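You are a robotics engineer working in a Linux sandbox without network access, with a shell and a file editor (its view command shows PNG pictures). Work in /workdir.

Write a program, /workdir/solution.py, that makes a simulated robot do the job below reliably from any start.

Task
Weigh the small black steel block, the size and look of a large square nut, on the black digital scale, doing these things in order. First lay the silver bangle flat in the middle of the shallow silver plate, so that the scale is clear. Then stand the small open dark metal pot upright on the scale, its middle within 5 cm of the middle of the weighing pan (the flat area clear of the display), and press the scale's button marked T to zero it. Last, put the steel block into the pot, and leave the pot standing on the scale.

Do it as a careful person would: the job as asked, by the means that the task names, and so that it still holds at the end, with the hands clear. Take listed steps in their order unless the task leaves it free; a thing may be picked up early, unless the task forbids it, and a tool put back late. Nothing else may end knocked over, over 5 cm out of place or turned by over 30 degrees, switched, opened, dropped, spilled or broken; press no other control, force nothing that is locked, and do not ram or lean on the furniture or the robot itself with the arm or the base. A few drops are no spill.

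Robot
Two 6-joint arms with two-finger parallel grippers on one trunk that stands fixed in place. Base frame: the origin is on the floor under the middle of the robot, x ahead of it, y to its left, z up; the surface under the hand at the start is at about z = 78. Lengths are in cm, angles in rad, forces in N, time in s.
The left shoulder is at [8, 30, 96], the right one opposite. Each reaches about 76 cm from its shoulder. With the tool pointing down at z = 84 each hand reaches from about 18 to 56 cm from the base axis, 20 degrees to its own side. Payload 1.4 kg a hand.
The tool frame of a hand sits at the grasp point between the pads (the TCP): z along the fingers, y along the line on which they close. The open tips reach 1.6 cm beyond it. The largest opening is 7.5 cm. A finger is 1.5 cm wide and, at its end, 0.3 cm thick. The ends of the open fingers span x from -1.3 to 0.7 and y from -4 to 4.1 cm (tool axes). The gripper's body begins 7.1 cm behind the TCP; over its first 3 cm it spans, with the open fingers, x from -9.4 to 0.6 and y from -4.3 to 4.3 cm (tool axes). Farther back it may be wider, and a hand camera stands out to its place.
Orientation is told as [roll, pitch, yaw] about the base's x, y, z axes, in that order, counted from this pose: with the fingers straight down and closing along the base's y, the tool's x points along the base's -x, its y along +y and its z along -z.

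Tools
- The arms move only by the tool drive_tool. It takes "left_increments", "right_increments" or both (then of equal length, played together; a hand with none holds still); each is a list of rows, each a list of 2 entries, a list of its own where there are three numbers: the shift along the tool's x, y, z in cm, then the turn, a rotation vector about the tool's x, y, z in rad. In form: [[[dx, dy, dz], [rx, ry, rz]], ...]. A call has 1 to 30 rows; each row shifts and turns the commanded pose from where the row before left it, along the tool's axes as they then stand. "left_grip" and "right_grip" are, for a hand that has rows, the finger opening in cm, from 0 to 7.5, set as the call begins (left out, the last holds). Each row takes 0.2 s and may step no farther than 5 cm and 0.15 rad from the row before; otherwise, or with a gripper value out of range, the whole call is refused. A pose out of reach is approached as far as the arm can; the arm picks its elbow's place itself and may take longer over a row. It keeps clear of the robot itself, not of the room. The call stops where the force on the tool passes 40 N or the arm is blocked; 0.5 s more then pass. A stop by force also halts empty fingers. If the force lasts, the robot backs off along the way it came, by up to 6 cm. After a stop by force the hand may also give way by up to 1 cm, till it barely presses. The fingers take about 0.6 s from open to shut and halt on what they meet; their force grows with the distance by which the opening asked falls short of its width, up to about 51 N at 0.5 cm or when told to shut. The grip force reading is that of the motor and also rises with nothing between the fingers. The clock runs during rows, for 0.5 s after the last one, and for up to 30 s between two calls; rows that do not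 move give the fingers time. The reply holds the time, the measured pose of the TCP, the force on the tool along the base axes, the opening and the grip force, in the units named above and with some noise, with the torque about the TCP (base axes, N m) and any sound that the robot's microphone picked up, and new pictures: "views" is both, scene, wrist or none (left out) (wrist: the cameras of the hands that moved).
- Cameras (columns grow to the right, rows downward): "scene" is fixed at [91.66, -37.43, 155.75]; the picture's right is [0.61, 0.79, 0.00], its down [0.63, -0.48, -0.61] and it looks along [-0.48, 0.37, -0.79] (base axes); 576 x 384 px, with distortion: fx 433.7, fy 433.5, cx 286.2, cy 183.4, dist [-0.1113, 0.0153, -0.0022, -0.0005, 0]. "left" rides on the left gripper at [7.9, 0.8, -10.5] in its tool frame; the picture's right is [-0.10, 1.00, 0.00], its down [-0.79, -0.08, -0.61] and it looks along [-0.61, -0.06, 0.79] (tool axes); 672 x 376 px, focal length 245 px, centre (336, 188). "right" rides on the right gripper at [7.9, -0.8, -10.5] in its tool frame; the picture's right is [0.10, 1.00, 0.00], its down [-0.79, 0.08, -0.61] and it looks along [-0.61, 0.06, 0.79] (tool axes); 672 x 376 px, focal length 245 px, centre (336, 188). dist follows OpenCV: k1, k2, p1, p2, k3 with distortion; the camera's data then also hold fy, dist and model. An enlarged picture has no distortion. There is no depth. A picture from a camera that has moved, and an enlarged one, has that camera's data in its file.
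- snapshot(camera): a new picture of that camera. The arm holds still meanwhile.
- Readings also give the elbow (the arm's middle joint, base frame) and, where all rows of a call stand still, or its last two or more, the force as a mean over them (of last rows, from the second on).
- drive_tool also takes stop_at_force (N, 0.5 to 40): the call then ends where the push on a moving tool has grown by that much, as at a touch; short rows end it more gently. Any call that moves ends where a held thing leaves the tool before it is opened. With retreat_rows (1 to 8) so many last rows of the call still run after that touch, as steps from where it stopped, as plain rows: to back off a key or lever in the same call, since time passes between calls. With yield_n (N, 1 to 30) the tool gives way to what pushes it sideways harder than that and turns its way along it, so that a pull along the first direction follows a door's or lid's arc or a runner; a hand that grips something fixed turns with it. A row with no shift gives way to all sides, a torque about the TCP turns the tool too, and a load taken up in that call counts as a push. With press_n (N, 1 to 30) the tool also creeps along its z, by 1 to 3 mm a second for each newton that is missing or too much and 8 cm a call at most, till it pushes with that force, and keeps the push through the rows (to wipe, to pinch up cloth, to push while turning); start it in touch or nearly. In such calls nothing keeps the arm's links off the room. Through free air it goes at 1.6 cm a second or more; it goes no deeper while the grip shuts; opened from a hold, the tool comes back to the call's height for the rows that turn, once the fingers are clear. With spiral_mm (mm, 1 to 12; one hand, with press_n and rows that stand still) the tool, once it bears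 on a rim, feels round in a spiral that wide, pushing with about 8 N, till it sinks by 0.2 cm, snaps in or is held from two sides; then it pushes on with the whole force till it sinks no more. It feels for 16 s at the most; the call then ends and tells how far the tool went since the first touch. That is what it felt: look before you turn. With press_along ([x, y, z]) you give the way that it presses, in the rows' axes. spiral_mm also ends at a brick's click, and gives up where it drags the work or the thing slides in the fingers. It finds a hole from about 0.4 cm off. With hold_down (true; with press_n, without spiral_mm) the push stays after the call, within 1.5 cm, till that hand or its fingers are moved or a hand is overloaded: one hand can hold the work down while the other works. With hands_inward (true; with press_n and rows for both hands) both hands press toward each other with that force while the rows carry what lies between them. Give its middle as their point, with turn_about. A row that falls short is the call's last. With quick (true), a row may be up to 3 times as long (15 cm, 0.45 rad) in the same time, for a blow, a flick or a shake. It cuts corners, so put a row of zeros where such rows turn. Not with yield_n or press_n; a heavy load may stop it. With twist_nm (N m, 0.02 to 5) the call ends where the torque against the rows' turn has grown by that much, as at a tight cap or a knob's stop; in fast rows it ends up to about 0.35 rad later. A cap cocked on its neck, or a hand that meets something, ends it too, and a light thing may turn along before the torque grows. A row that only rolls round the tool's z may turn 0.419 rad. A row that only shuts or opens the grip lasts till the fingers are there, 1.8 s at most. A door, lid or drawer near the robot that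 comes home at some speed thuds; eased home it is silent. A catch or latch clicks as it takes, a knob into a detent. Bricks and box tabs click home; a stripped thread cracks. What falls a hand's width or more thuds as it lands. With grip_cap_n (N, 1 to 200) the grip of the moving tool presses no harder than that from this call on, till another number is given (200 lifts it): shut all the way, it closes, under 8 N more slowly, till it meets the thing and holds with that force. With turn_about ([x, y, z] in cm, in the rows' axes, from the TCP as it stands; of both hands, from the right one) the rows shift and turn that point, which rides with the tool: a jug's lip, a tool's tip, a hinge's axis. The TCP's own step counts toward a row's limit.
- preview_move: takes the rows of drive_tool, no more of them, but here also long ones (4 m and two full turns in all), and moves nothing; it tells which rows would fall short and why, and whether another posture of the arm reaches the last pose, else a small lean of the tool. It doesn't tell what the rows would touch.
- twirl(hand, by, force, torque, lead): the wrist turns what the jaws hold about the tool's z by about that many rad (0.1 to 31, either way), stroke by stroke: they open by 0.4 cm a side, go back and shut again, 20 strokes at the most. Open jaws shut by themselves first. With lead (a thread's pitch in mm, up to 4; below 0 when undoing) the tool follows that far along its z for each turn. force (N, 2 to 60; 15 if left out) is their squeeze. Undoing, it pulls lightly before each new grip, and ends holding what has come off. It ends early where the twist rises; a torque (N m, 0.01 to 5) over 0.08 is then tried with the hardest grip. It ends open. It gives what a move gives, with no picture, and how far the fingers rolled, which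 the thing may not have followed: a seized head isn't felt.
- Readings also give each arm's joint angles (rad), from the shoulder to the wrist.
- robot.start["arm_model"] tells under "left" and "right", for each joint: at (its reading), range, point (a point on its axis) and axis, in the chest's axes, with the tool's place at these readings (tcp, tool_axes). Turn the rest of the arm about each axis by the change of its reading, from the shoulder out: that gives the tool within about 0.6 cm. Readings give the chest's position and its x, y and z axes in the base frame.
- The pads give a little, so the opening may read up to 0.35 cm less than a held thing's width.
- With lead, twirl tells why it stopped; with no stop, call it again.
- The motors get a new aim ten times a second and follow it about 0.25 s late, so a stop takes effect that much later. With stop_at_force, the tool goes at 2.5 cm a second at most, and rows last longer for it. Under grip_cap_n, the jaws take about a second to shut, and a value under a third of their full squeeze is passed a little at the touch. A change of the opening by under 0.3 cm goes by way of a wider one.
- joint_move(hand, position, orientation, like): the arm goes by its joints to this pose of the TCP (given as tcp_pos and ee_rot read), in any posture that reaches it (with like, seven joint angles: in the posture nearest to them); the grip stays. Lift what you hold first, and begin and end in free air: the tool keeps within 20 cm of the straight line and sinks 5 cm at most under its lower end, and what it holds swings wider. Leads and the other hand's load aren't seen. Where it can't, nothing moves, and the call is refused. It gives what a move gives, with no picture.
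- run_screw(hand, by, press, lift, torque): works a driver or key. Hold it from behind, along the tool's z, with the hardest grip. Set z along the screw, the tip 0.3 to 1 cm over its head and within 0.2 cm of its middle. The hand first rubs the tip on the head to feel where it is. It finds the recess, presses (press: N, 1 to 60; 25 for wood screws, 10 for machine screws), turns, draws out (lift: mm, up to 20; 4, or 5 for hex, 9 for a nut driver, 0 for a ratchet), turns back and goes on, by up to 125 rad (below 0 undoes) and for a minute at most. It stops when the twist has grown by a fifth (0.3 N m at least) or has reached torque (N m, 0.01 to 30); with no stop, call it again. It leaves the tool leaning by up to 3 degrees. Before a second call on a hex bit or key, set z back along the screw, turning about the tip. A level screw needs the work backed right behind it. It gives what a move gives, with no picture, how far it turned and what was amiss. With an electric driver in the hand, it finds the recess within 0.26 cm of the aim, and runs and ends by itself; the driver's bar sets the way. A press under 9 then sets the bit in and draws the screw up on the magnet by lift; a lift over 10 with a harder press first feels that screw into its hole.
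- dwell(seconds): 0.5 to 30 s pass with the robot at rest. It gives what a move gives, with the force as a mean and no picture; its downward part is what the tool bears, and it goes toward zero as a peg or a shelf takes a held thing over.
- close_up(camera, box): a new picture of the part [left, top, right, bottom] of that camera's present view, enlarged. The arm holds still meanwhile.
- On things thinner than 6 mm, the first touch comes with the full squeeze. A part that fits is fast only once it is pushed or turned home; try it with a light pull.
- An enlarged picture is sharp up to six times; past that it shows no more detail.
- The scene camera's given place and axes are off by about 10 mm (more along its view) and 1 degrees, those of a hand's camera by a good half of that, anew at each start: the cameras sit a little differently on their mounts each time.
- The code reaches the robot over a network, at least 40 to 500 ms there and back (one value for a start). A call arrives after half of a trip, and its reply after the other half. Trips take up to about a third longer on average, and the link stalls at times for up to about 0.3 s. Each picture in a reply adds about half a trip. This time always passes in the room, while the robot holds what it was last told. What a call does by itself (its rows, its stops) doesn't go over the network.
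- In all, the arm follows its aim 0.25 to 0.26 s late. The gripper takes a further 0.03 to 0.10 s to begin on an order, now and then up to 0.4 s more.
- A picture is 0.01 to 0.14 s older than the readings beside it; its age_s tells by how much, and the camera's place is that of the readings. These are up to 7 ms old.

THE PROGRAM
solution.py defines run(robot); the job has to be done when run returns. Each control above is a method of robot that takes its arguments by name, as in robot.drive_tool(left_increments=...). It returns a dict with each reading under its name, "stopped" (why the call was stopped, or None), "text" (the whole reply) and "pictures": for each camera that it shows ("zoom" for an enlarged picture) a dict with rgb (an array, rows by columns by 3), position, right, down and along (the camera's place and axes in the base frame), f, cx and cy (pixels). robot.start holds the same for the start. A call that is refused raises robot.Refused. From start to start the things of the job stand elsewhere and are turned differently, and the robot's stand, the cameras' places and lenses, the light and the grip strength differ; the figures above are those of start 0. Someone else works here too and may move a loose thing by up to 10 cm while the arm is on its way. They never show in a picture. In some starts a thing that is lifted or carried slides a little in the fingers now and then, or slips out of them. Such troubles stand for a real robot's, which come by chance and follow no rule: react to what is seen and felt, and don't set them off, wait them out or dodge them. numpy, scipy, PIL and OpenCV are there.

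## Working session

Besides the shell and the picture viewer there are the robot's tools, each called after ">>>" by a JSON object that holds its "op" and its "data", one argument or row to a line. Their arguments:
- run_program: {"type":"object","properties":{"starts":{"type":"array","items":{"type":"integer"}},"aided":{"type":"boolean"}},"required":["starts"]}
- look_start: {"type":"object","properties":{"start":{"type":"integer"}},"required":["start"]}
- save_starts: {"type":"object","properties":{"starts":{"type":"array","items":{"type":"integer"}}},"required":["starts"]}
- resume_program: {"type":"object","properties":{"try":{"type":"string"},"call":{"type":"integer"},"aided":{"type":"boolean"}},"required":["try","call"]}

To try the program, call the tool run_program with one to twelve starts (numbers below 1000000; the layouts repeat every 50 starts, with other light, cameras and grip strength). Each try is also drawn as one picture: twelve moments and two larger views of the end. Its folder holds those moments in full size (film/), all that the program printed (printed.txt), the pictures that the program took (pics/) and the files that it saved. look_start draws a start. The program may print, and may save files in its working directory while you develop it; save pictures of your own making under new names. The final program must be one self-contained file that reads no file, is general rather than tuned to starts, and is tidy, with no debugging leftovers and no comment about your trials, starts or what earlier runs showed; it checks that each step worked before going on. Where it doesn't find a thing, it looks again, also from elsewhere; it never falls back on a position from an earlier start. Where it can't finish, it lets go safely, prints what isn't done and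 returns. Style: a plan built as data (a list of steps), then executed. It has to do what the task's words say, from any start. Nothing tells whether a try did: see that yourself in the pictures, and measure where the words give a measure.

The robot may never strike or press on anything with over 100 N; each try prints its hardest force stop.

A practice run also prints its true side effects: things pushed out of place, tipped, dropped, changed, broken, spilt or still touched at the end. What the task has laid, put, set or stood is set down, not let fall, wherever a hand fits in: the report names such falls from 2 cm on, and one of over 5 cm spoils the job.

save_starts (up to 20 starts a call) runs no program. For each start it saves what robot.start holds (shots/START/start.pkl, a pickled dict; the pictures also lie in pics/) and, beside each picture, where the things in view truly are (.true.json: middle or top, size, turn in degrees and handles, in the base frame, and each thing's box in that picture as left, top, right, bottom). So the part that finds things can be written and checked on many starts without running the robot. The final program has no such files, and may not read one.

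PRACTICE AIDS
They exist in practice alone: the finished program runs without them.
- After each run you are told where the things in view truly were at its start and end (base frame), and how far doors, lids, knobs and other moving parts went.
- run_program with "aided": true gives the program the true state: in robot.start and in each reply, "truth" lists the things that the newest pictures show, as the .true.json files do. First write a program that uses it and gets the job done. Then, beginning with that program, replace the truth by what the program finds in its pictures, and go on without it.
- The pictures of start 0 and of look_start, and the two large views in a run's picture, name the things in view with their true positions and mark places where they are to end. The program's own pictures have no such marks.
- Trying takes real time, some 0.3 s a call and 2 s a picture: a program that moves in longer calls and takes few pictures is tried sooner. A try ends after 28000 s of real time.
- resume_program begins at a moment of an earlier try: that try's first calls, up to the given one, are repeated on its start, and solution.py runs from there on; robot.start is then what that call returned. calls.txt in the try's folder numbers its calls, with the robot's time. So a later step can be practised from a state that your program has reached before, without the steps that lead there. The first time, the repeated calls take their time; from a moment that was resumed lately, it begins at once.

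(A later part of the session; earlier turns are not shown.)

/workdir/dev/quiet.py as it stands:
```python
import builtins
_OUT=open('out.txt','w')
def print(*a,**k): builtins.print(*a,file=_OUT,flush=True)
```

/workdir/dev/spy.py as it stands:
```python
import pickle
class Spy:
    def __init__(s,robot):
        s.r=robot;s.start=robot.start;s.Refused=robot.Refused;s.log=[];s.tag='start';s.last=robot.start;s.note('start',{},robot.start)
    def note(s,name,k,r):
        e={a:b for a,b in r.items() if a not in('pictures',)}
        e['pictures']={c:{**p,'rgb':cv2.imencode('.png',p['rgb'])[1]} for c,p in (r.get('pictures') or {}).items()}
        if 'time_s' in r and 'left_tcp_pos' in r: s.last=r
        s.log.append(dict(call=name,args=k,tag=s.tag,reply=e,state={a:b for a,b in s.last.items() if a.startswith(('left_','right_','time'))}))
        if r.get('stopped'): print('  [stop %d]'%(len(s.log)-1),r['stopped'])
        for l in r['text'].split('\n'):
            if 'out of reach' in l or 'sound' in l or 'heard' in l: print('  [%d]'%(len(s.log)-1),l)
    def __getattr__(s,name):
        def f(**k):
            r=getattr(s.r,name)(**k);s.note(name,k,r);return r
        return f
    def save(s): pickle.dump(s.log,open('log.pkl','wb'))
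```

```bash
cd /workdir && ls && wc -l src/*.py && cat src/a_head.py && cat dev/build.sh
```

```text
dev
pics
runs
shots
solution.py
src
start0
  114 src/a_head.py
  412 src/b_see.py
  187 src/c_arm.py
  537 src/d_job.py
 1250 total
"""Weigh the steel block: bangle into the plate, pot onto the scale, tare, block into the pot.

The fixed camera finds things roughly and judges the result of each step. The camera on the
working hand then measures them against its own fingertips. Heights are found by touch.
Lengths are in cm, angles in rad.
"""
from collections import Counter
from copy import copy
from dataclasses import dataclass, field, replace
from itertools import islice
from typing import Callable

import cv2
import numpy as np
from scipy import ndimage
from scipy.spatial.transform import Rotation

# The things. Each has its own frame, with the origin under its middle.
TABLE_Z = 78.0
BENCH_MIDDLE, BENCH_RADIUS = np.array([30.0, 0.0, TABLE_Z]), 58.0    # where things are looked for
BENCH_NEAREST, BENCH_FARTHEST = 12.0, 80.0
SCALE_HALF, SCALE_CORNER, SCALE_HEIGHT = np.array([11.0, 8.5]), 2.0, 1.8
PAN_MIDDLE = np.array([1.8, 0.0, SCALE_HEIGHT])
DISPLAY_MIDDLE, DISPLAY_HALF = np.array([-8.6, 0.0, SCALE_HEIGHT]), np.array([1.22, 3.03])
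BUTTON_TOP = np.array([-8.6, -5.5, SCALE_HEIGHT + 0.3])
BANGLE_RADIUS, BANGLE_WIRE = 2.95, 0.4
PLATE_RADIUS, PLATE_HEIGHT, WELL_TOP_RADIUS, WELL_RADIUS, WELL_FLOOR = 7.94, 1.5, 5.65, 4.74, 0.5
POT_RADIUS, POT_HEIGHT, POT_WALL, POT_FLOOR = 3.25, 5.45, 0.18, 0.4
BLOCK_HALF, BLOCK_ROUNDING = np.array([1.04, 0.94, 0.82]), 0.4

# The robot.
FINGERS_DOWN = np.diag([-1.0, 1.0, -1.0])
WIDE_OPEN, FINGER_TIP = 7.5, 1.6
UPPER_ARM, FOREARM, WRIST_LINK, SHOULDER_OFFSET, FOREARM_CRANK = 26.4, 25.23, 7.41, 2.0, 0.24
WRIST_IN_TOOL = np.array([-4.41, 0.0, -16.62])
CAMERA_IN_TOOL, CAMERA_BULK = np.array([8.5, 0.0, -11.3]), 2.6
# The hand's outermost points (tool frame), and the trunk's shelf and shoulder that they must clear.
HAND_CORNERS = np.array([[8.8, 0.0, -12.2], [0.0, 4.9, -3.0], [0.0, -4.9, -3.0], [-5.7, 4.9, -3.0],
                         [-5.7, -4.9, -3.0], [0.0, 4.0, 1.6], [0.0, -4.0, 1.6]])
SHELF_EDGE, SHOULDER_RADIUS = np.array([11.6, -9.5]), 7.3      # ahead of and above the arm's base
# Cuts across a finger: tool z, least and greatest tool x, thickness.
FINGER_CUTS = np.array([[1.6, -0.65, 0.6, 0.25], [-0.8, -2.9, 0.65, 0.75],
                        [-4.1, -6.5, 0.7, 2.2], [-5.6, -9.4, 0.75, 2.3]])
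SEEN_FINGER_CUTS = FINGER_CUTS - [0.3, 0.0, 0.0, 0.0]    # their outline ends short of the touch
FINGER_MIDLINE = np.array([0.37, 0.0, 0.93])  # halfway between a finger's two slanting edges
UP = np.array([0.0, 0.0, 1.0])

# The pictures.
DETAIL = 11.0                                # pixels per cm in enlarged pictures
NEARBY = 4.0                                 # how far from its last place a thing is first sought
ZERO_TEXT = 1.78                             # "0 g" reaches less far from the display's middle
DARK_LEVEL = 15.0                            # grey level under which contrast counts for less


class Setback(Exception):
    """An attempt went wrong in a way that a new attempt may put right."""


def spin(angle):
    """Rotation about the vertical."""
    return Rotation.from_rotvec(np.multiply.outer(angle, UP)).as_matrix()


def turn(rotvec):
    return Rotation.from_rotvec(rotvec).as_matrix()


def rotvec(matrix):
    return Rotation.from_matrix(matrix).as_rotvec()


def unit(v):
    return v / np.maximum(np.linalg.norm(v, axis=-1, keepdims=True), 1e-9)


def apart(a, b):
    """Horizontal distance."""
    return np.linalg.norm(np.asarray(a)[..., :2] - np.asarray(b)[..., :2], axis=-1)


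@dataclass
class Pose:
    p: np.ndarray
    R: np.ndarray = field(default_factory=lambda: np.eye(3))

    def to_world(self, points):
        return points @ self.R.T + self.p

    def to_local(self, points):
        return (points - self.p) @ self.R

    def __matmul__(self, other):
        return Pose(self.to_world(other.p), self.R @ other.R)

    @property
    def inverse(self):
        return Pose(-self.p @ self.R, self.R.T)

    def shifted(self, by):
        return Pose(self.p + by, self.R)

    def toward(self, other, part):
        return Pose(self.p + part * (other.p - self.p),
                    self.R @ turn(part * rotvec(self.R.T @ other.R)))

    @property
    def yaw(self):
        return np.arctan2(self.R[1, 0], self.R[0, 0])

    @property
    def tilt(self):
        return np.arccos(np.clip(self.R[2, 2], -1.0, 1.0))


#!/bin/bash
# build.sh dev|final
cd /workdir
python3 - "$1" <<'P'
import sys,glob
parts=[open(f).read().strip('\n') for f in sorted(glob.glob('src/*.py'))]
s='\n\n\n'.join(parts)+'\n'
if sys.argv[1]!='final':
    s+='\n'+''.join(open('dev/'+f).read() for f in ['quiet.py','spy.py']+([sys.argv[1]+'.py'] if sys.argv[1]!='dev' else [])+['trace.py'])
open('solution.py','w').write(s)
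compile(s,'solution.py','exec')
P
```

```bash
cd /workdir && cat src/b_see.py
```

```text
# ---------------------------------------------------------------------------------------------
# Seeing: outlines of known shapes are searched for in a picture, then fitted to its edges
# ---------------------------------------------------------------------------------------------

class View:
    """A picture with its camera. Pixels marked as hidden are left out of all measuring."""

    def __init__(self, picture, eye=None):
        axes = np.column_stack([picture[k] for k in ("right", "down", "along")])
        self.eye = eye or Pose(np.array(picture["position"], float), axes)
        self.focal = np.array([picture["f"], picture.get("fy", picture["f"])])
        self.centre = np.array([picture["cx"], picture["cy"]]) - 0.5
        self.dist = picture.get("dist")
        self.grey = cv2.GaussianBlur(np.asarray(picture["rgb"], np.float32).mean(2), (0, 0), 0.7)
        self.hidden = np.zeros(self.grey.shape, np.uint8)

    def project(self, points):
        local = self.eye.to_local(points)
        xy = local[..., :2] / np.maximum(local[..., 2:], 0.5)
        if self.dist is not None:
            k1, k2, p1, p2, k3 = self.dist
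            r2 = np.minimum((xy ** 2).sum(-1, keepdims=True), 2.0)
            xy = (xy * (1 + r2 * (k1 + r2 * (k2 + r2 * k3)) + 2 * (xy @ [p2, p1])[..., None])
                  + r2 * [p2, p1])
        return xy * self.focal + self.centre

    def pixels_per_cm(self, point):
        return self.focal[0] / max(self.eye.to_local(point)[2], 5.0)

    @staticmethod
    def sample(image, pixels, outside=0.0):
        maps = pixels.reshape(-1, pixels.shape[-2], 2).astype(np.float32)
        values = cv2.remap(image, maps, None, cv2.INTER_LINEAR, borderValue=outside)
        return values.reshape(pixels.shape[:-1] + image.shape[2:])

    def shows(self, pixels):
        return self.sample(self.hidden, pixels, 255) == 0

    def without(self, *bodies):
        """The same view with convex bodies, given by points in space, hidden."""
        view = copy(self)
        view.hidden = self.hidden.copy()
        for points in bodies:
            hull = cv2.convexHull(np.clip(self.project(points), -2000, 2000).astype(np.int32))
            cv2.fillConvexPoly(view.hidden, hull, 255)
            cv2.polylines(view.hidden, [hull], True, 255, 4)
        return view

    def edge_field(self, blur, contrast):
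        """Per pixel the direction of the brightness step, and the same with the angle doubled."""
        light = np.log(self.grey + DARK_LEVEL)
        step = np.gradient(light, axis=1) + 1j * np.gradient(light, axis=0)
        size = np.abs(step) + 1e-6
        crest = size / cv2.dilate(size, np.ones((3, 3), np.uint8))
        weight = size ** 2 / (size ** 2 + (0.7 * contrast) ** 2) * crest ** 4 * (self.hidden == 0)
        single, double = weight * step / size, weight * (step / size) ** 2
        layers = np.dstack([single.real, single.imag, double.real, double.imag])
        return cv2.GaussianBlur(layers.astype(np.float32), (0, 0), blur) * blur


@dataclass
class Edges:
    """Points on a thing's visible edges, in its own frame."""
    points: np.ndarray
    along: np.ndarray        # direction of the edge
    outward: np.ndarray      # tells which side of it is the outside
    sign: np.ndarray         # 1: brighter outside, -1: darker outside, 0: either
    weight: np.ndarray

    @staticmethod
    def of(points, along, outward, sign, weight=1.0):
        ones = np.ones(len(points))
        return Edges(points, along * ones[:, None], outward * ones[:, None], sign * ones, weight * ones)

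    def __add__(self, other):
        return Edges(*(np.concatenate(pair) for pair in zip(vars(self).values(), vars(other).values())))

    def __getitem__(self, chosen):
        return Edges(*(values[chosen] for values in vars(self).values()))

    def in_picture(self, view, pose):
        """The points' pixels and the edges' outward normals there."""
        pixels, ahead, outside = (view.project(pose.to_world(self.points + 0.02 * way))
                                  for way in (0.0, self.along, self.outward))
        normals = unit((ahead - pixels)[:, ::-1] * [1, -1])
        return pixels, normals * np.where(((outside - pixels) * normals).sum(1) < 0, -1, 1)[:, None]


def spokes(count):
    angles = (np.arange(count) + 0.5) * 2 * np.pi / count
    return np.column_stack([np.cos(angles), np.sin(angles), np.zeros(count)])


def circle_edges(radius, height, sign, weight=1.0, count=40):
    out = spokes(count)
    return Edges.of(radius * out + height * UP, np.cross(UP, out), out, sign, weight)


def polygon_edges(corners, sign, count):
    """Edges round a convex polygon in space, at even distances."""
    sides = np.roll(corners, -1, axis=0) - corners
    ends = np.cumsum(np.linalg.norm(sides, axis=1))
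    spots = (np.arange(count) + 0.5) * ends[-1] / count
    side = np.searchsorted(ends, spots)
    along = unit(sides[side])
    points = corners[side] + sides[side] - (ends[side] - spots)[:, None] * along
    return Edges.of(points, along, unit(points - corners.mean(0)), sign)


def silhouette(body, eye, sign, count):
    """The outline of a convex body, given by points, as seen from the eye."""
    ahead = unit(body.mean(0) - eye)
    across = np.linalg.svd(ahead[None])[2][1:]
    rays = body - eye
    flat = rays @ across.T / np.maximum(rays @ ahead, 0.5)[:, None]
    hull = cv2.convexHull((1000 * flat).astype(np.float32), returnPoints=False)[:, 0]
    return polygon_edges(body[hull], sign, count)


def rounded_rectangle(half, radius, height=0.0):
    out = spokes(32)
    return np.sign(out) * [*(half - radius), 0.0] + radius * out + height * UP


SCALE_TOP = rounded_rectangle(SCALE_HALF, SCALE_CORNER, SCALE_HEIGHT - 0.05)
DISPLAY = DISPLAY_MIDDLE + np.array([[1, 1, 0], [-1, 1, 0], [-1, -1, 0], [1, -1, 0]]) * [*DISPLAY_HALF, 0]


def scale_edges(eye, dark_ground):
    rim = polygon_edges(SCALE_TOP, 1, 110)
    out = np.cross(rim.along, UP)
    facing = ((eye - rim.points) * out).sum(1) > 0
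    rim.points[facing, 2] = 0.3
    rim.weight[facing] = 0.15
    return rim + polygon_edges(DISPLAY, -1, 40)


BANGLE_BODY = np.vstack([(BANGLE_RADIUS + BANGLE_WIRE) * spokes(12) + height * UP
                         for height in (0.0, 2 * BANGLE_WIRE)])


def wire_edges(eye, height, half, sign, weight=1.0):
    """Both edges of a band that runs round the bangle, given by its half width and half height."""
    wire = circle_edges(BANGLE_RADIUS, height, sign, weight, 36)
    sight = unit(eye - wire.points)
    across = unit(np.cross(wire.along, sight))
    half = np.array(half)[[0, 0, 1]]
    inner, outer = (replace(wire, points=wire.points + side * half * unit(half * across),
                            outward=side * across) for side in (-1, 1))
    return outer + inner[np.abs((wire.along * sight).sum(1)) < 0.8]


def bangle_edges(eye, dark_ground):
    """The wire's upper side is bright on dark ground. On light ground it is dark with a gleam."""
    if dark_ground:
        return wire_edges(eye, 0.59, (0.29, 0.12), -1)
    return wire_edges(eye, 0.78, (0.13, 0.12), -1) + wire_edges(eye, 0.44, (0.4, 0.45), 1, 0.6)


def plate_edges(eye, dark_ground):
    floor = circle_edges(WELL_RADIUS, 0.8, 0, 0.5, 36)
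    in_sight = (unit(eye - floor.points) * (UP - floor.outward)).sum(1) > 0.1
    return (circle_edges(PLATE_RADIUS, PLATE_HEIGHT, 0, count=60) + floor[in_sight]
            + circle_edges(WELL_TOP_RADIUS, 1.17, 0, 0.3, 30))


POT_BODY = np.vstack([POT_RADIUS * spokes(48) + height * UP for height in (0.1, POT_HEIGHT)])


def pot_edges(eye, dark_ground):
    wall = silhouette(POT_BODY, eye, 0 if dark_ground else 1, 70)
    mouth = circle_edges(POT_RADIUS - POT_WALL, POT_HEIGHT, 1)
    if dark_ground:
        wall.weight[:] = 0.3
        return (mouth + circle_edges(POT_RADIUS + 0.05, POT_HEIGHT, -1, 0.6, 37)
                + wall[np.abs(wall.points[:, 2] - POT_HEIGHT / 2) < 2.5])
    wall.weight[wall.points[:, 2] < 0.2] = 0.2
    mouth.weight[:] = 0.5
    return wall + mouth[mouth.outward @ unit(eye * [1, 1, 0]) > 0.2]


BLOCK_SECTION = rounded_rectangle(BLOCK_HALF[1:], BLOCK_ROUNDING)[:, :2] + [0.0, BLOCK_HALF[2]]
BLOCK_BODY = np.vstack([np.insert(BLOCK_SECTION, 0, end * BLOCK_HALF[0], axis=1) for end in (-1, 1)])


def block_edges(eye, dark_ground):
    """The block's outline, less its foot, which mirrors the ground."""
    outline = silhouette(np.maximum(BLOCK_BODY, [-np.inf, -np.inf, 0.2]), eye, 0 if dark_ground else 1, 40)
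    outline.weight[outline.points[:, 2] < 0.25] = 0.5
    return outline


def finger_corners(opening, side, cuts):
    return np.array([[x, side * (opening / 2 + y), z] for z, back, front, thick in cuts
                     for x in (back, front) for y in (0.0, thick)])


def finger_edges(eye, dark_ground):
    """The outlines of the ends of the open fingers, in the tool frame."""
    outlines = [silhouette(finger_corners(WIDE_OPEN, side, SEEN_FINGER_CUTS[:2]), eye, 1, 90)
                for side in (-1, 1)]
    both = outlines[0] + outlines[1]
    return both[both.points[:, 2] > SEEN_FINGER_CUTS[1, 0] + 0.2]


@dataclass
class Shape:
    edges: Callable          # (eye in the thing's frame, on dark ground) -> Edges
    size: float              # half its width
    grid: float              # step of the search
    contrast: float          # relative change of brightness per pixel that makes a clear edge
    enough: float            # part of the edges in view that must be found
    slant: float             # how far its look may correct the slant of the hand
    supports: tuple = ()     # what it may rest on, other than the bench
    yaws: tuple = (0.0,)     # turns to be searched


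SHAPES = {
    "scale": Shape(scale_edges, 14.0, 1.0, 0.08, 0.6, 0.05, (),
                   tuple(np.radians(np.arange(-90, 90, 7.5)))),
    "plate": Shape(plate_edges, 8.0, 0.5, 0.025, 0.55, 0.03),
    "pot": Shape(pot_edges, 5.0, 0.3, 0.04, 0.52, 0.03, ("scale",)),
    "bangle": Shape(bangle_edges, 3.5, 0.25, 0.05, 0.48, 0.005, ("scale", "plate")),
    "block": Shape(block_edges, 1.5, 0.2, 0.1, 0.66, 0.002, ("plate",),
                   tuple(np.radians(np.arange(0, 180, 30)))),
}
FINGERS = Shape(finger_edges, 4.0, 0.2, 0.1, 0.8, 0.005)


@dataclass
class Match:
    pose: Pose               # the thing, on the ground as assumed
    lift: float              # how much higher it appears
    slant: np.ndarray        # how it appears turned about the pivot
    apparent: Pose           # the thing with both of these applied
    found: float             # part of the visible edges that were found
    visible: float           # part of the edges that are in view

    @property
    def merit(self):
        return self.found * min(self.visible / 0.4, 1.0) * (0.9 + 0.1 * self.visible)


def nearest_edges(view, pixels, normals, sign, reach, contrast):
    """For each point: how far along its normal the best fitting edge lies, and how clear it is."""
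    offsets = np.arange(-np.ceil(reach) - 1, np.ceil(reach) + 1.1, 0.5)
    lines = pixels[:, None] + offsets[:, None] * normals[:, None]
    sideways = normals[:, None, ::-1] * [1, -1]
    grey = np.mean([view.sample(view.grey, lines + k * sideways) for k in (-1, 0, 1)], axis=0)
    slope = (grey[:, 2:] - grey[:, :-2])
    slope = np.where(sign[:, None] == 0, np.abs(slope), sign[:, None] * slope)
    shown = view.shows(lines)
    strength = (slope / (grey[:, 1:-1] + DARK_LEVEL) * (shown[:, 2:] & shown[:, :-2]))[:, 1:-1]
    before, here, after = slope[:, :-2], slope[:, 1:-1], slope[:, 2:]
    crest = (here >= before) & (here > after) & (strength > 0)
    offsets = offsets[2:-2] + crest * 0.25 * (before - after) / np.minimum(before - 2 * here + after, -1e-6)
    clearness = crest * strength ** 2 / (strength ** 2 + (0.5 * contrast) ** 2)
    merit = clearness * np.abs(strength) ** 0.25 * np.exp(-(offsets / reach) ** 2)
    best = np.arange(len(pixels)), merit.argmax(1)
    return offsets[best], clearness[best]


@dataclass
class Doubt:
    """How far off the camera may be: in height, and in slant about a pivot."""
    height: float = 0.001
    slant: float = 0.001
    pivot: np.ndarray = None

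    @property
    def lifts(self):
        return np.arange(-2, 3) * self.height if self.height > 0.3 else np.zeros(1)


def fit(view, shape, guess, lift, dark_ground, doubt):
    """Fit a shape to the picture's edges."""
    spin_doubt = 3.0 if len(shape.yaws) > 1 else 0.005
    prior = 1 / np.array([100.0, 100.0, doubt.height, doubt.slant, doubt.slant, spin_doubt])
    pivot = guess.p if doubt.pivot is None else doubt.pivot
    scale = view.pixels_per_cm(guess.p)

    def placed(x):
        tipped = turn([x[3], x[4], 0.0])
        return Pose(tipped @ (guess.p + x[:3] - pivot) + pivot, tipped @ spin(x[5]) @ guess.R)

    x = np.array([0.0, 0.0, lift, 0.0, 0.0, 0.0])
    finest = max(2.0, 0.1 * scale)
    for reach in np.geomspace(max(2.0 * shape.grid * scale, finest), finest, 6):
        edges = shape.edges(placed(x).to_local(view.eye.p), dark_ground)
        pixels, normals = edges.in_picture(view, placed(x))
        offsets, clearness = nearest_edges(view, pixels, normals, edges.sign, reach, shape.contrast)
        slopes = np.column_stack([
            ((view.project(placed(x + 1e-3 * axis).to_world(edges.points)) - pixels) * normals).sum(1)
            for axis in np.eye(6)]) / 1e-3
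        change = np.zeros(6)
        for width in reach * np.array([1.0, 0.6, 0.4, 0.3]):
            miss = offsets - slopes @ change
            weight = clearness * edges.weight / (1 + (miss / width) ** 2) ** 2 / (0.7 * reach) ** 2
            change = np.linalg.solve(slopes.T @ (slopes * weight[:, None]) + np.diag(prior ** 2),
                                     slopes.T @ (weight * offsets) - prior ** 2 * x)
        x = x + change
    visible = view.shows(pixels) * edges.weight
    hit = clearness * np.exp(-(np.abs(miss) / (0.75 * finest)) ** 3)
    return Match(Pose(guess.p + x[:3] * [1, 1, 0], spin(x[5]) @ guess.R), x[2],
                 np.array([x[3], x[4], 0.0]), placed(x),
                 (hit * visible).sum() / max(visible.sum(), 1e-6), visible.sum() / edges.weight.sum())


def scan(view, shape, spots, dark_ground, count):
    """Those of the spots, with their turns, at which the shape's outline matches best."""
    scores, turns = np.full(len(spots), -np.inf), np.zeros(len(spots))
    tile = 0.25 * np.linalg.norm(spots.mean(0) - view.eye.p)
    tiles = np.unique(np.floor(spots[:, :2] / tile), axis=0, return_inverse=True)[1].ravel()
    field_ = view.edge_field(max(1.0, 0.7 * shape.grid * view.pixels_per_cm(spots.mean(0))), shape.contrast)
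    for members in (np.flatnonzero(tiles == k) for k in range(tiles.max() + 1)):
        for yaw in shape.yaws:
            middle = Pose(spots[members].mean(0), spin(yaw))
            edges = shape.edges(middle.to_local(view.eye.p), dark_ground)
            edges = edges[::max(len(edges.points) // 36, 1)]
            nx, ny = edges.in_picture(view, middle)[1].T
            signed, either = 0.6 * edges.sign, 1 - 0.6 * np.abs(edges.sign)
            pattern = np.column_stack([signed * nx, signed * ny, either * (nx * nx - ny * ny), either * 2 * nx * ny])
            pixels = view.project(spots[members, None] + edges.points @ middle.R.T)
            votes = np.einsum("sek,ek->se", view.sample(field_, pixels), pattern)
            sides = np.eye(4)[np.round(np.arctan2(ny, nx) / (np.pi / 2)).astype(int)]
            score = np.sqrt(np.maximum(votes * edges.weight / edges.weight.sum() @ sides, 0.0)).sum(1)
            better = score > scores[members]
            scores[members[better]], turns[members[better]] = score[better], yaw
    guesses = []
    while len(guesses) < count and scores.max() > 0:
        best = scores.argmax()
        guesses.append(Pose(spots[best], spin(turns[best])))
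        scores[np.linalg.norm(spots - spots[best], axis=1) < max(0.3 * shape.size, 0.8)] = -np.inf
    return guesses


def grid(*axes):
    return [values.ravel() for values in np.meshgrid(*axes, indexing="ij")]


def spots_around(point, radius, step, lifts=(0.0,)):
    offsets = np.column_stack(grid(*[np.arange(-radius, radius + step / 2, step)] * 2, lifts))
    return point + offsets[apart(offsets, [0, 0]) <= radius]


def surface_height(things, points, margin=0.0):
    """Height of the bench or of the things on it under points, the things grown by a margin."""
    height = np.full(points.shape[:-1], TABLE_Z)
    for name, pose in things.items():
        if name == "scale":
            inside = (np.abs(pose.to_local(points)[..., :2]) < SCALE_HALF + margin).all(-1)
            top = SCALE_HEIGHT
        else:
            radius, top = {"plate": (PLATE_RADIUS, PLATE_HEIGHT), "pot": (POT_RADIUS, POT_HEIGHT),
                           "bangle": (BANGLE_RADIUS + BANGLE_WIRE, 2 * BANGLE_WIRE),
                           "block": (1.4, 2 * BLOCK_HALF[2])}[name]
            distance = apart(points, pose.p)
            inside = distance < radius + margin
            if name == "plate":
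                top = np.interp(distance + margin, [WELL_RADIUS, WELL_TOP_RADIUS], [WELL_FLOOR, top])
        height = np.where(inside, np.maximum(height, pose.p[2] + top), height)
    return height


def search(view, name, things, around, radius, doubt=Doubt(), count=3):
    """Matches for a thing within a radius, the best first. The other things are taken as known."""
    shape = SHAPES[name]
    if name == "scale" and name in things:
        shape = replace(shape, yaws=tuple(things[name].yaw + np.radians(np.arange(-15, 16, 7.5))))
    supports = {other: things[other] for other in shape.supports if other in things}
    spots = spots_around(around, radius, max(shape.grid, 1.3 / view.pixels_per_cm(around)))
    spots[:, 2] = surface_height(supports, spots)
    pixels = view.project(spots)
    spots = spots[((pixels > -40) & (pixels < np.add(view.grey.shape[::-1], 40))).all(1)
                  & (spots[:, 0] > BENCH_NEAREST) & (spots[:, 0] < BENCH_FARTHEST)]
    if name != "pot" and "pot" in things:
        view = view.without(things["pot"].to_world(POT_BODY))
    views = {False: view, True: view}
    if name == "block" and "scale" in things:
        views = {False: view.without(things["scale"].to_world(SCALE_TOP)),
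                 True: view.without(things["scale"].to_world(np.vstack([DISPLAY, BUTTON_TOP])))}
    on_scale = spots[:, 2] > TABLE_Z + SCALE_HEIGHT - 0.1
    matches = [fit(views[dark], shape, guess.shifted(-lift * UP), lift, dark, doubt)
               for dark in (False, True) if (on_scale == dark).any() for lift in doubt.lifts
               for guess in scan(views[dark], shape, spots[on_scale == dark] + lift * UP, dark, count)]
    return sorted(matches, key=lambda match: -match.merit)


def best_match(view, name, things, around, radius, doubt=Doubt()):
    """The best match close by. Unless it is a clear one, a clearly better one farther off wins."""
    best, to_beat = None, SHAPES[name].enough
    for reach in sorted({min(NEARBY, radius), radius}):
        matches = search(view, name, things, around, reach, doubt)
        if matches and matches[0].merit > to_beat:
            best, to_beat = matches[0], matches[0].merit + 0.12
        if to_beat > 0.92:
            break
    return best


def shows_zero(view, scale):
    """Whether the display's centred text is as short as "0 g". None where it cannot be read."""
    x, y = np.meshgrid(*(np.arange(0.25 - half, half - 0.2, 0.08) for half in DISPLAY_HALF), indexing="ij")
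    pixels = view.project(scale.to_world(DISPLAY_MIDDLE + np.dstack([x, y, 0 * x])))
    grey = view.sample(view.grey, pixels)
    ink = (1 - grey / (cv2.morphologyEx(grey, cv2.MORPH_CLOSE, np.ones((13, 13))) + 1)).max(0)
    if not view.shows(pixels).all() or ink.max() < 0.15:
        return None
    text = y[0, ink > 0.4 * ink.max()]
    if abs(text[0] + text[-1]) > 0.8:
        return None
    return bool(text[-1] - text[0] < 2 * ZERO_TEXT)
```

```bash
cd /workdir && cat src/c_arm.py
```

```text
# ---------------------------------------------------------------------------------------------
# Moving
# ---------------------------------------------------------------------------------------------

def hand_turn(heading, tilt):
    """Tool axes: the fingers tilted forward about their closing line, then turned to a heading."""
    return Rotation.from_euler("yz", np.stack([-tilt, heading], -1)).as_matrix() @ FINGERS_DOWN


GRIPPER_BODY = np.column_stack(grid([-9.4, 1.5], [-6.5, 6.5], [-5.6, -9.0]))


def hand_points(opening):
    """Points on the fingers and under the camera, in the tool frame."""
    depths = [1.6, 0.8, 0.0, -0.8, -2.0, -3.0, -4.1, -5.6]
    back, front, thick = (np.interp(depths, FINGER_CUTS[::-1, 0], FINGER_CUTS[::-1, k])
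                          for k in (1, 2, 3))
    fingers = [[x, side * (opening / 2 + t), z] for z, b, f, t in zip(depths, back, front, thick)
               for x in (b, (b + f) / 2, f) for side in (-1, 1)]
    camera = CAMERA_IN_TOOL + CAMERA_BULK * unit(np.array(
        [[0, 0, 1], [1, 0, 1], [1, 0, 0], [0.5, 1, 0.5], [0.5, -1, 0.5]], float))
    return np.vstack([fingers, camera])


def eased(poses, step):
    """Poses along a path, at most a step apart, closer at both ends so that the arm won't swing."""
    legs = [max(np.linalg.norm(b.p - a.p), 25 * np.linalg.norm(rotvec(a.R.T @ b.R)), 1e-6)
            for a, b in zip(poses, poses[1:])]
    ends = np.cumsum([0.0] + legs)
    done = 0.0
    while done < ends[-1]:
        done = min(done + min(step, 0.4 + 0.8 * done, 0.1 + 0.3 * (ends[-1] - done)), ends[-1])
        leg = np.searchsorted(ends, done) - 1
        yield poses[leg].toward(poses[leg + 1], (done - ends[leg]) / legs[leg])


class Arm:
    """One arm. Its pose is the reading, corrected by what its camera has seen of the level bench."""

    def __init__(self, robot, side):
        self.robot, self.side = robot, side
        self.sign = 1.0 if side == "left" else -1.0
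        model = robot.start["arm_model"][side]
        self.limits = np.array(model["range"])
        self.base = np.array(robot.start["chest position"]) + [*model["point"][0][:2], 0.0]
        self.skew = np.eye(3)        # true tool axes in the tool axes as read
        self.rise = 0.0              # true height less the height as read
        self.camera = None           # the camera in the tool frame, once measured
        self.levelled = False
        self.load = None             # the thing in the fingers
        self.heard = []
        self.take(robot.start)
        self.aim = self.read         # the commanded pose, as the robot counts it
        self.opening = WIDE_OPEN

    def take(self, reply):
        angles = reply[self.side + "_ee_rot"]
        self.read = Pose(np.array(reply[self.side + "_tcp_pos"], float),
                         Rotation.from_euler("xyz", angles).as_matrix() @ FINGERS_DOWN)
        self.width = reply[self.side + "_grip_width"]
        self.heard.append(reply.get("heard", ""))

    @property
    def pose(self):
        return Pose(self.read.p + self.rise * UP, self.read.R @ self.skew)

    def as_read(self, pose):
        return Pose(pose.p - self.rise * UP, pose.R @ self.skew.T)

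    def bearing(self, point):
        return np.arctan2(point[1] - self.base[1], point[0] - self.base[0])

    def crossing(self, point):
        """Cost of reaching across in front of the trunk."""
        return (max(-self.sign * self.bearing(point) - 0.5, 0.0) / 0.45) ** 2

    def strain(self, p, R):
        """Cost of tool poses: 0 with room all round, 1 near a limit or the trunk, large out of reach."""
        R = R @ self.skew.T
        wrist = p + R @ WRIST_IN_TOOL - self.base
        outward = unit(wrist * [1, 1, 0])
        pitch = np.arctan2((R[..., 2] * outward).sum(-1), R[..., 2, 2]) % (2 * np.pi)
        out = (wrist * outward).sum(-1) - SHOULDER_OFFSET - WRIST_LINK * np.sin(pitch)
        up = wrist[..., 2] - WRIST_LINK * np.cos(pitch)
        span = np.hypot(out, up)
        bend = np.arccos(np.clip((span ** 2 - UPPER_ARM ** 2 - FOREARM ** 2)
                                 / (2 * UPPER_ARM * FOREARM), -1, 1))
        shoulder = np.arctan2(out, up) - np.arctan2(FOREARM * np.sin(bend),
                                                    UPPER_ARM + FOREARM * np.cos(bend))
        elbow = bend + FOREARM_CRANK
        unrolled = np.cos(pitch)[..., None] * outward - np.sin(pitch)[..., None] * UP
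        roll = np.arctan2((R[..., 1] * unrolled).sum(-1), (R[..., 0] * unrolled).sum(-1))
        corners = (p - self.base)[..., None, :] + HAND_CORNERS @ np.swapaxes(R, -1, -2)
        clearance = np.minimum((corners[..., ::2] - SHELF_EDGE).max(-1), apart(corners, [0, 0]) - SHOULDER_RADIUS)
        room = [(UPPER_ARM + FOREARM - span) / 10.0, clearance.min(-1) / 10.0]
        for joint, angle in ((1, shoulder), (3, elbow), (4, pitch - shoulder - elbow), (6, roll)):
            room.append(np.minimum(angle - self.limits[joint, 0], self.limits[joint, 1] - angle))
        room = np.min(room, axis=0)
        return np.clip(1 - room / 0.25, 0, None) ** 2 * 1.5 + 100 * np.clip(0.04 - room, 0, None)

    def rows(self, aims):
        return [[a.to_local(b.p).tolist(), rotvec(a.R.T @ b.R).tolist()]
                for a, b in zip([self.aim, *aims], aims)]

    def can_reach(self, *poses):
        rows = self.rows([self.as_read(pose) for pose in poses])
        return "would fall short" not in self.robot.preview_move(**{self.side + "_increments": rows})["text"]

    def call(self, aims, **options):
        """One call through poses as read. Raises Setback if the arm is stopped or falls short."""
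        reply = self.robot.drive_tool(**{self.side + "_increments": self.rows(aims)}, **options)
        self.take(reply)
        trouble = reply["stopped"] or ("out of reach" if "out of reach" in reply["text"] else None)
        self.aim = self.read if trouble else aims[-1]
        if trouble:
            raise Setback(f"{self.side} arm: {trouble}")
        return reply

    def drive(self, aims, step):
        path = list(eased([self.aim, *aims], step))
        for first in range(0, len(path), 30):
            self.call(path[first:first + 30])

    def grip(self, opening):
        self.opening = float(np.clip(opening, 0.0, WIDE_OPEN))
        self.call([self.aim] * 4, **{self.side + "_grip": self.opening})

    def picture(self):
        return self.call([self.aim], views="wrist")["pictures"][self.side]

    def nudge(self, shift):
        self.drive([self.aim.shifted(shift)], 1.0)

    def follow(self, poses, step):
        """Move through poses, aiming as much higher as the arm hangs under its command now."""
        sag = max(self.aim.p[2] - self.read.p[2], 0.0)
        self.drive([self.as_read(pose).shifted(sag * UP) for pose in poses], step)

    def steer(self, goal, within=0.25):
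        """Move to a nearby pose in free air and make up for the lag of the soft joints."""
        wanted, gain = self.as_read(goal), 1.0
        for _ in range(7):
            miss = wanted.p - self.read.p
            self.drive([Pose(self.aim.p + gain * miss, wanted.R)], 1.5)
            left = np.linalg.norm(wanted.p - self.read.p)
            if left < within or np.linalg.norm(self.aim.p - self.read.p) > 4.0:
                break
            gain = min(2 * gain, 1.0 / left) if left > 0.7 * np.linalg.norm(miss) and left < 1 else 1.0
        if left > 1.2:
            raise Setback(f"the {self.side} arm stays {left:.1f} cm short of its goal")

    def feel(self, goal, beyond, way=-UP):
        """Creep along a line to the goal and a little beyond. True if the hand met something."""
        softness = max(apart(goal.p, self.base) / 40.0, 0.95) ** 1.6
        push = -0.6 * softness
        while (goal.p - self.pose.p) @ way > 0.15 - beyond:
            before, miss = self.read.p, goal.p - self.pose.p
            self.nudge(0.3 * way + (0.5 if push <= 0 else 0.0) * (miss - (miss @ way) * way))
            moved = (self.read.p - before) @ way
            push = min(push + 0.15, 0.0) if moved > 0.22 else push + 0.3 - moved
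            if push > 0.65 * softness:
                self.nudge(-push * way)
                return True
        return False


def crowding(things, p, R, opening):
    """Cost of tool poses by how far the hand would reach into things."""
    points = p[..., None, :] + hand_points(opening) @ np.swapaxes(R, -1, -2)
    return sum(weight * np.clip(surface_height(things, points, margin) - points[..., 2] - 0.15,
                                0, None).max(-1) for margin, weight in ((0.2, 4.0), (0.8, 0.7)))


def route(things, start, goal, points, clearance):
    """Poses from start to goal on which the points (tool frame) stay clear above all things."""
    count = int(np.ceil(max(apart(start.p, goal.p) / 2.0,
                            np.linalg.norm(rotvec(start.R.T @ goal.R)) / 0.11, 1)))
    poses = [start.toward(goal, k / count) for k in range(count + 1)]
    lifts = []
    for pose in poses:
        placed = pose.to_world(points)
        lifts.append(max((surface_height(things, placed, 2.0) + clearance - placed[:, 2]).max(), 0))
    index = np.arange(count + 1)
    lifts = (np.array(lifts) - 1.5 * np.clip(np.abs(index[:, None] - index) - 1, 0, None)).max(1)
    return [pose.shifted(lift * UP) for pose, lift in zip(poses, lifts)] + [goal]
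```

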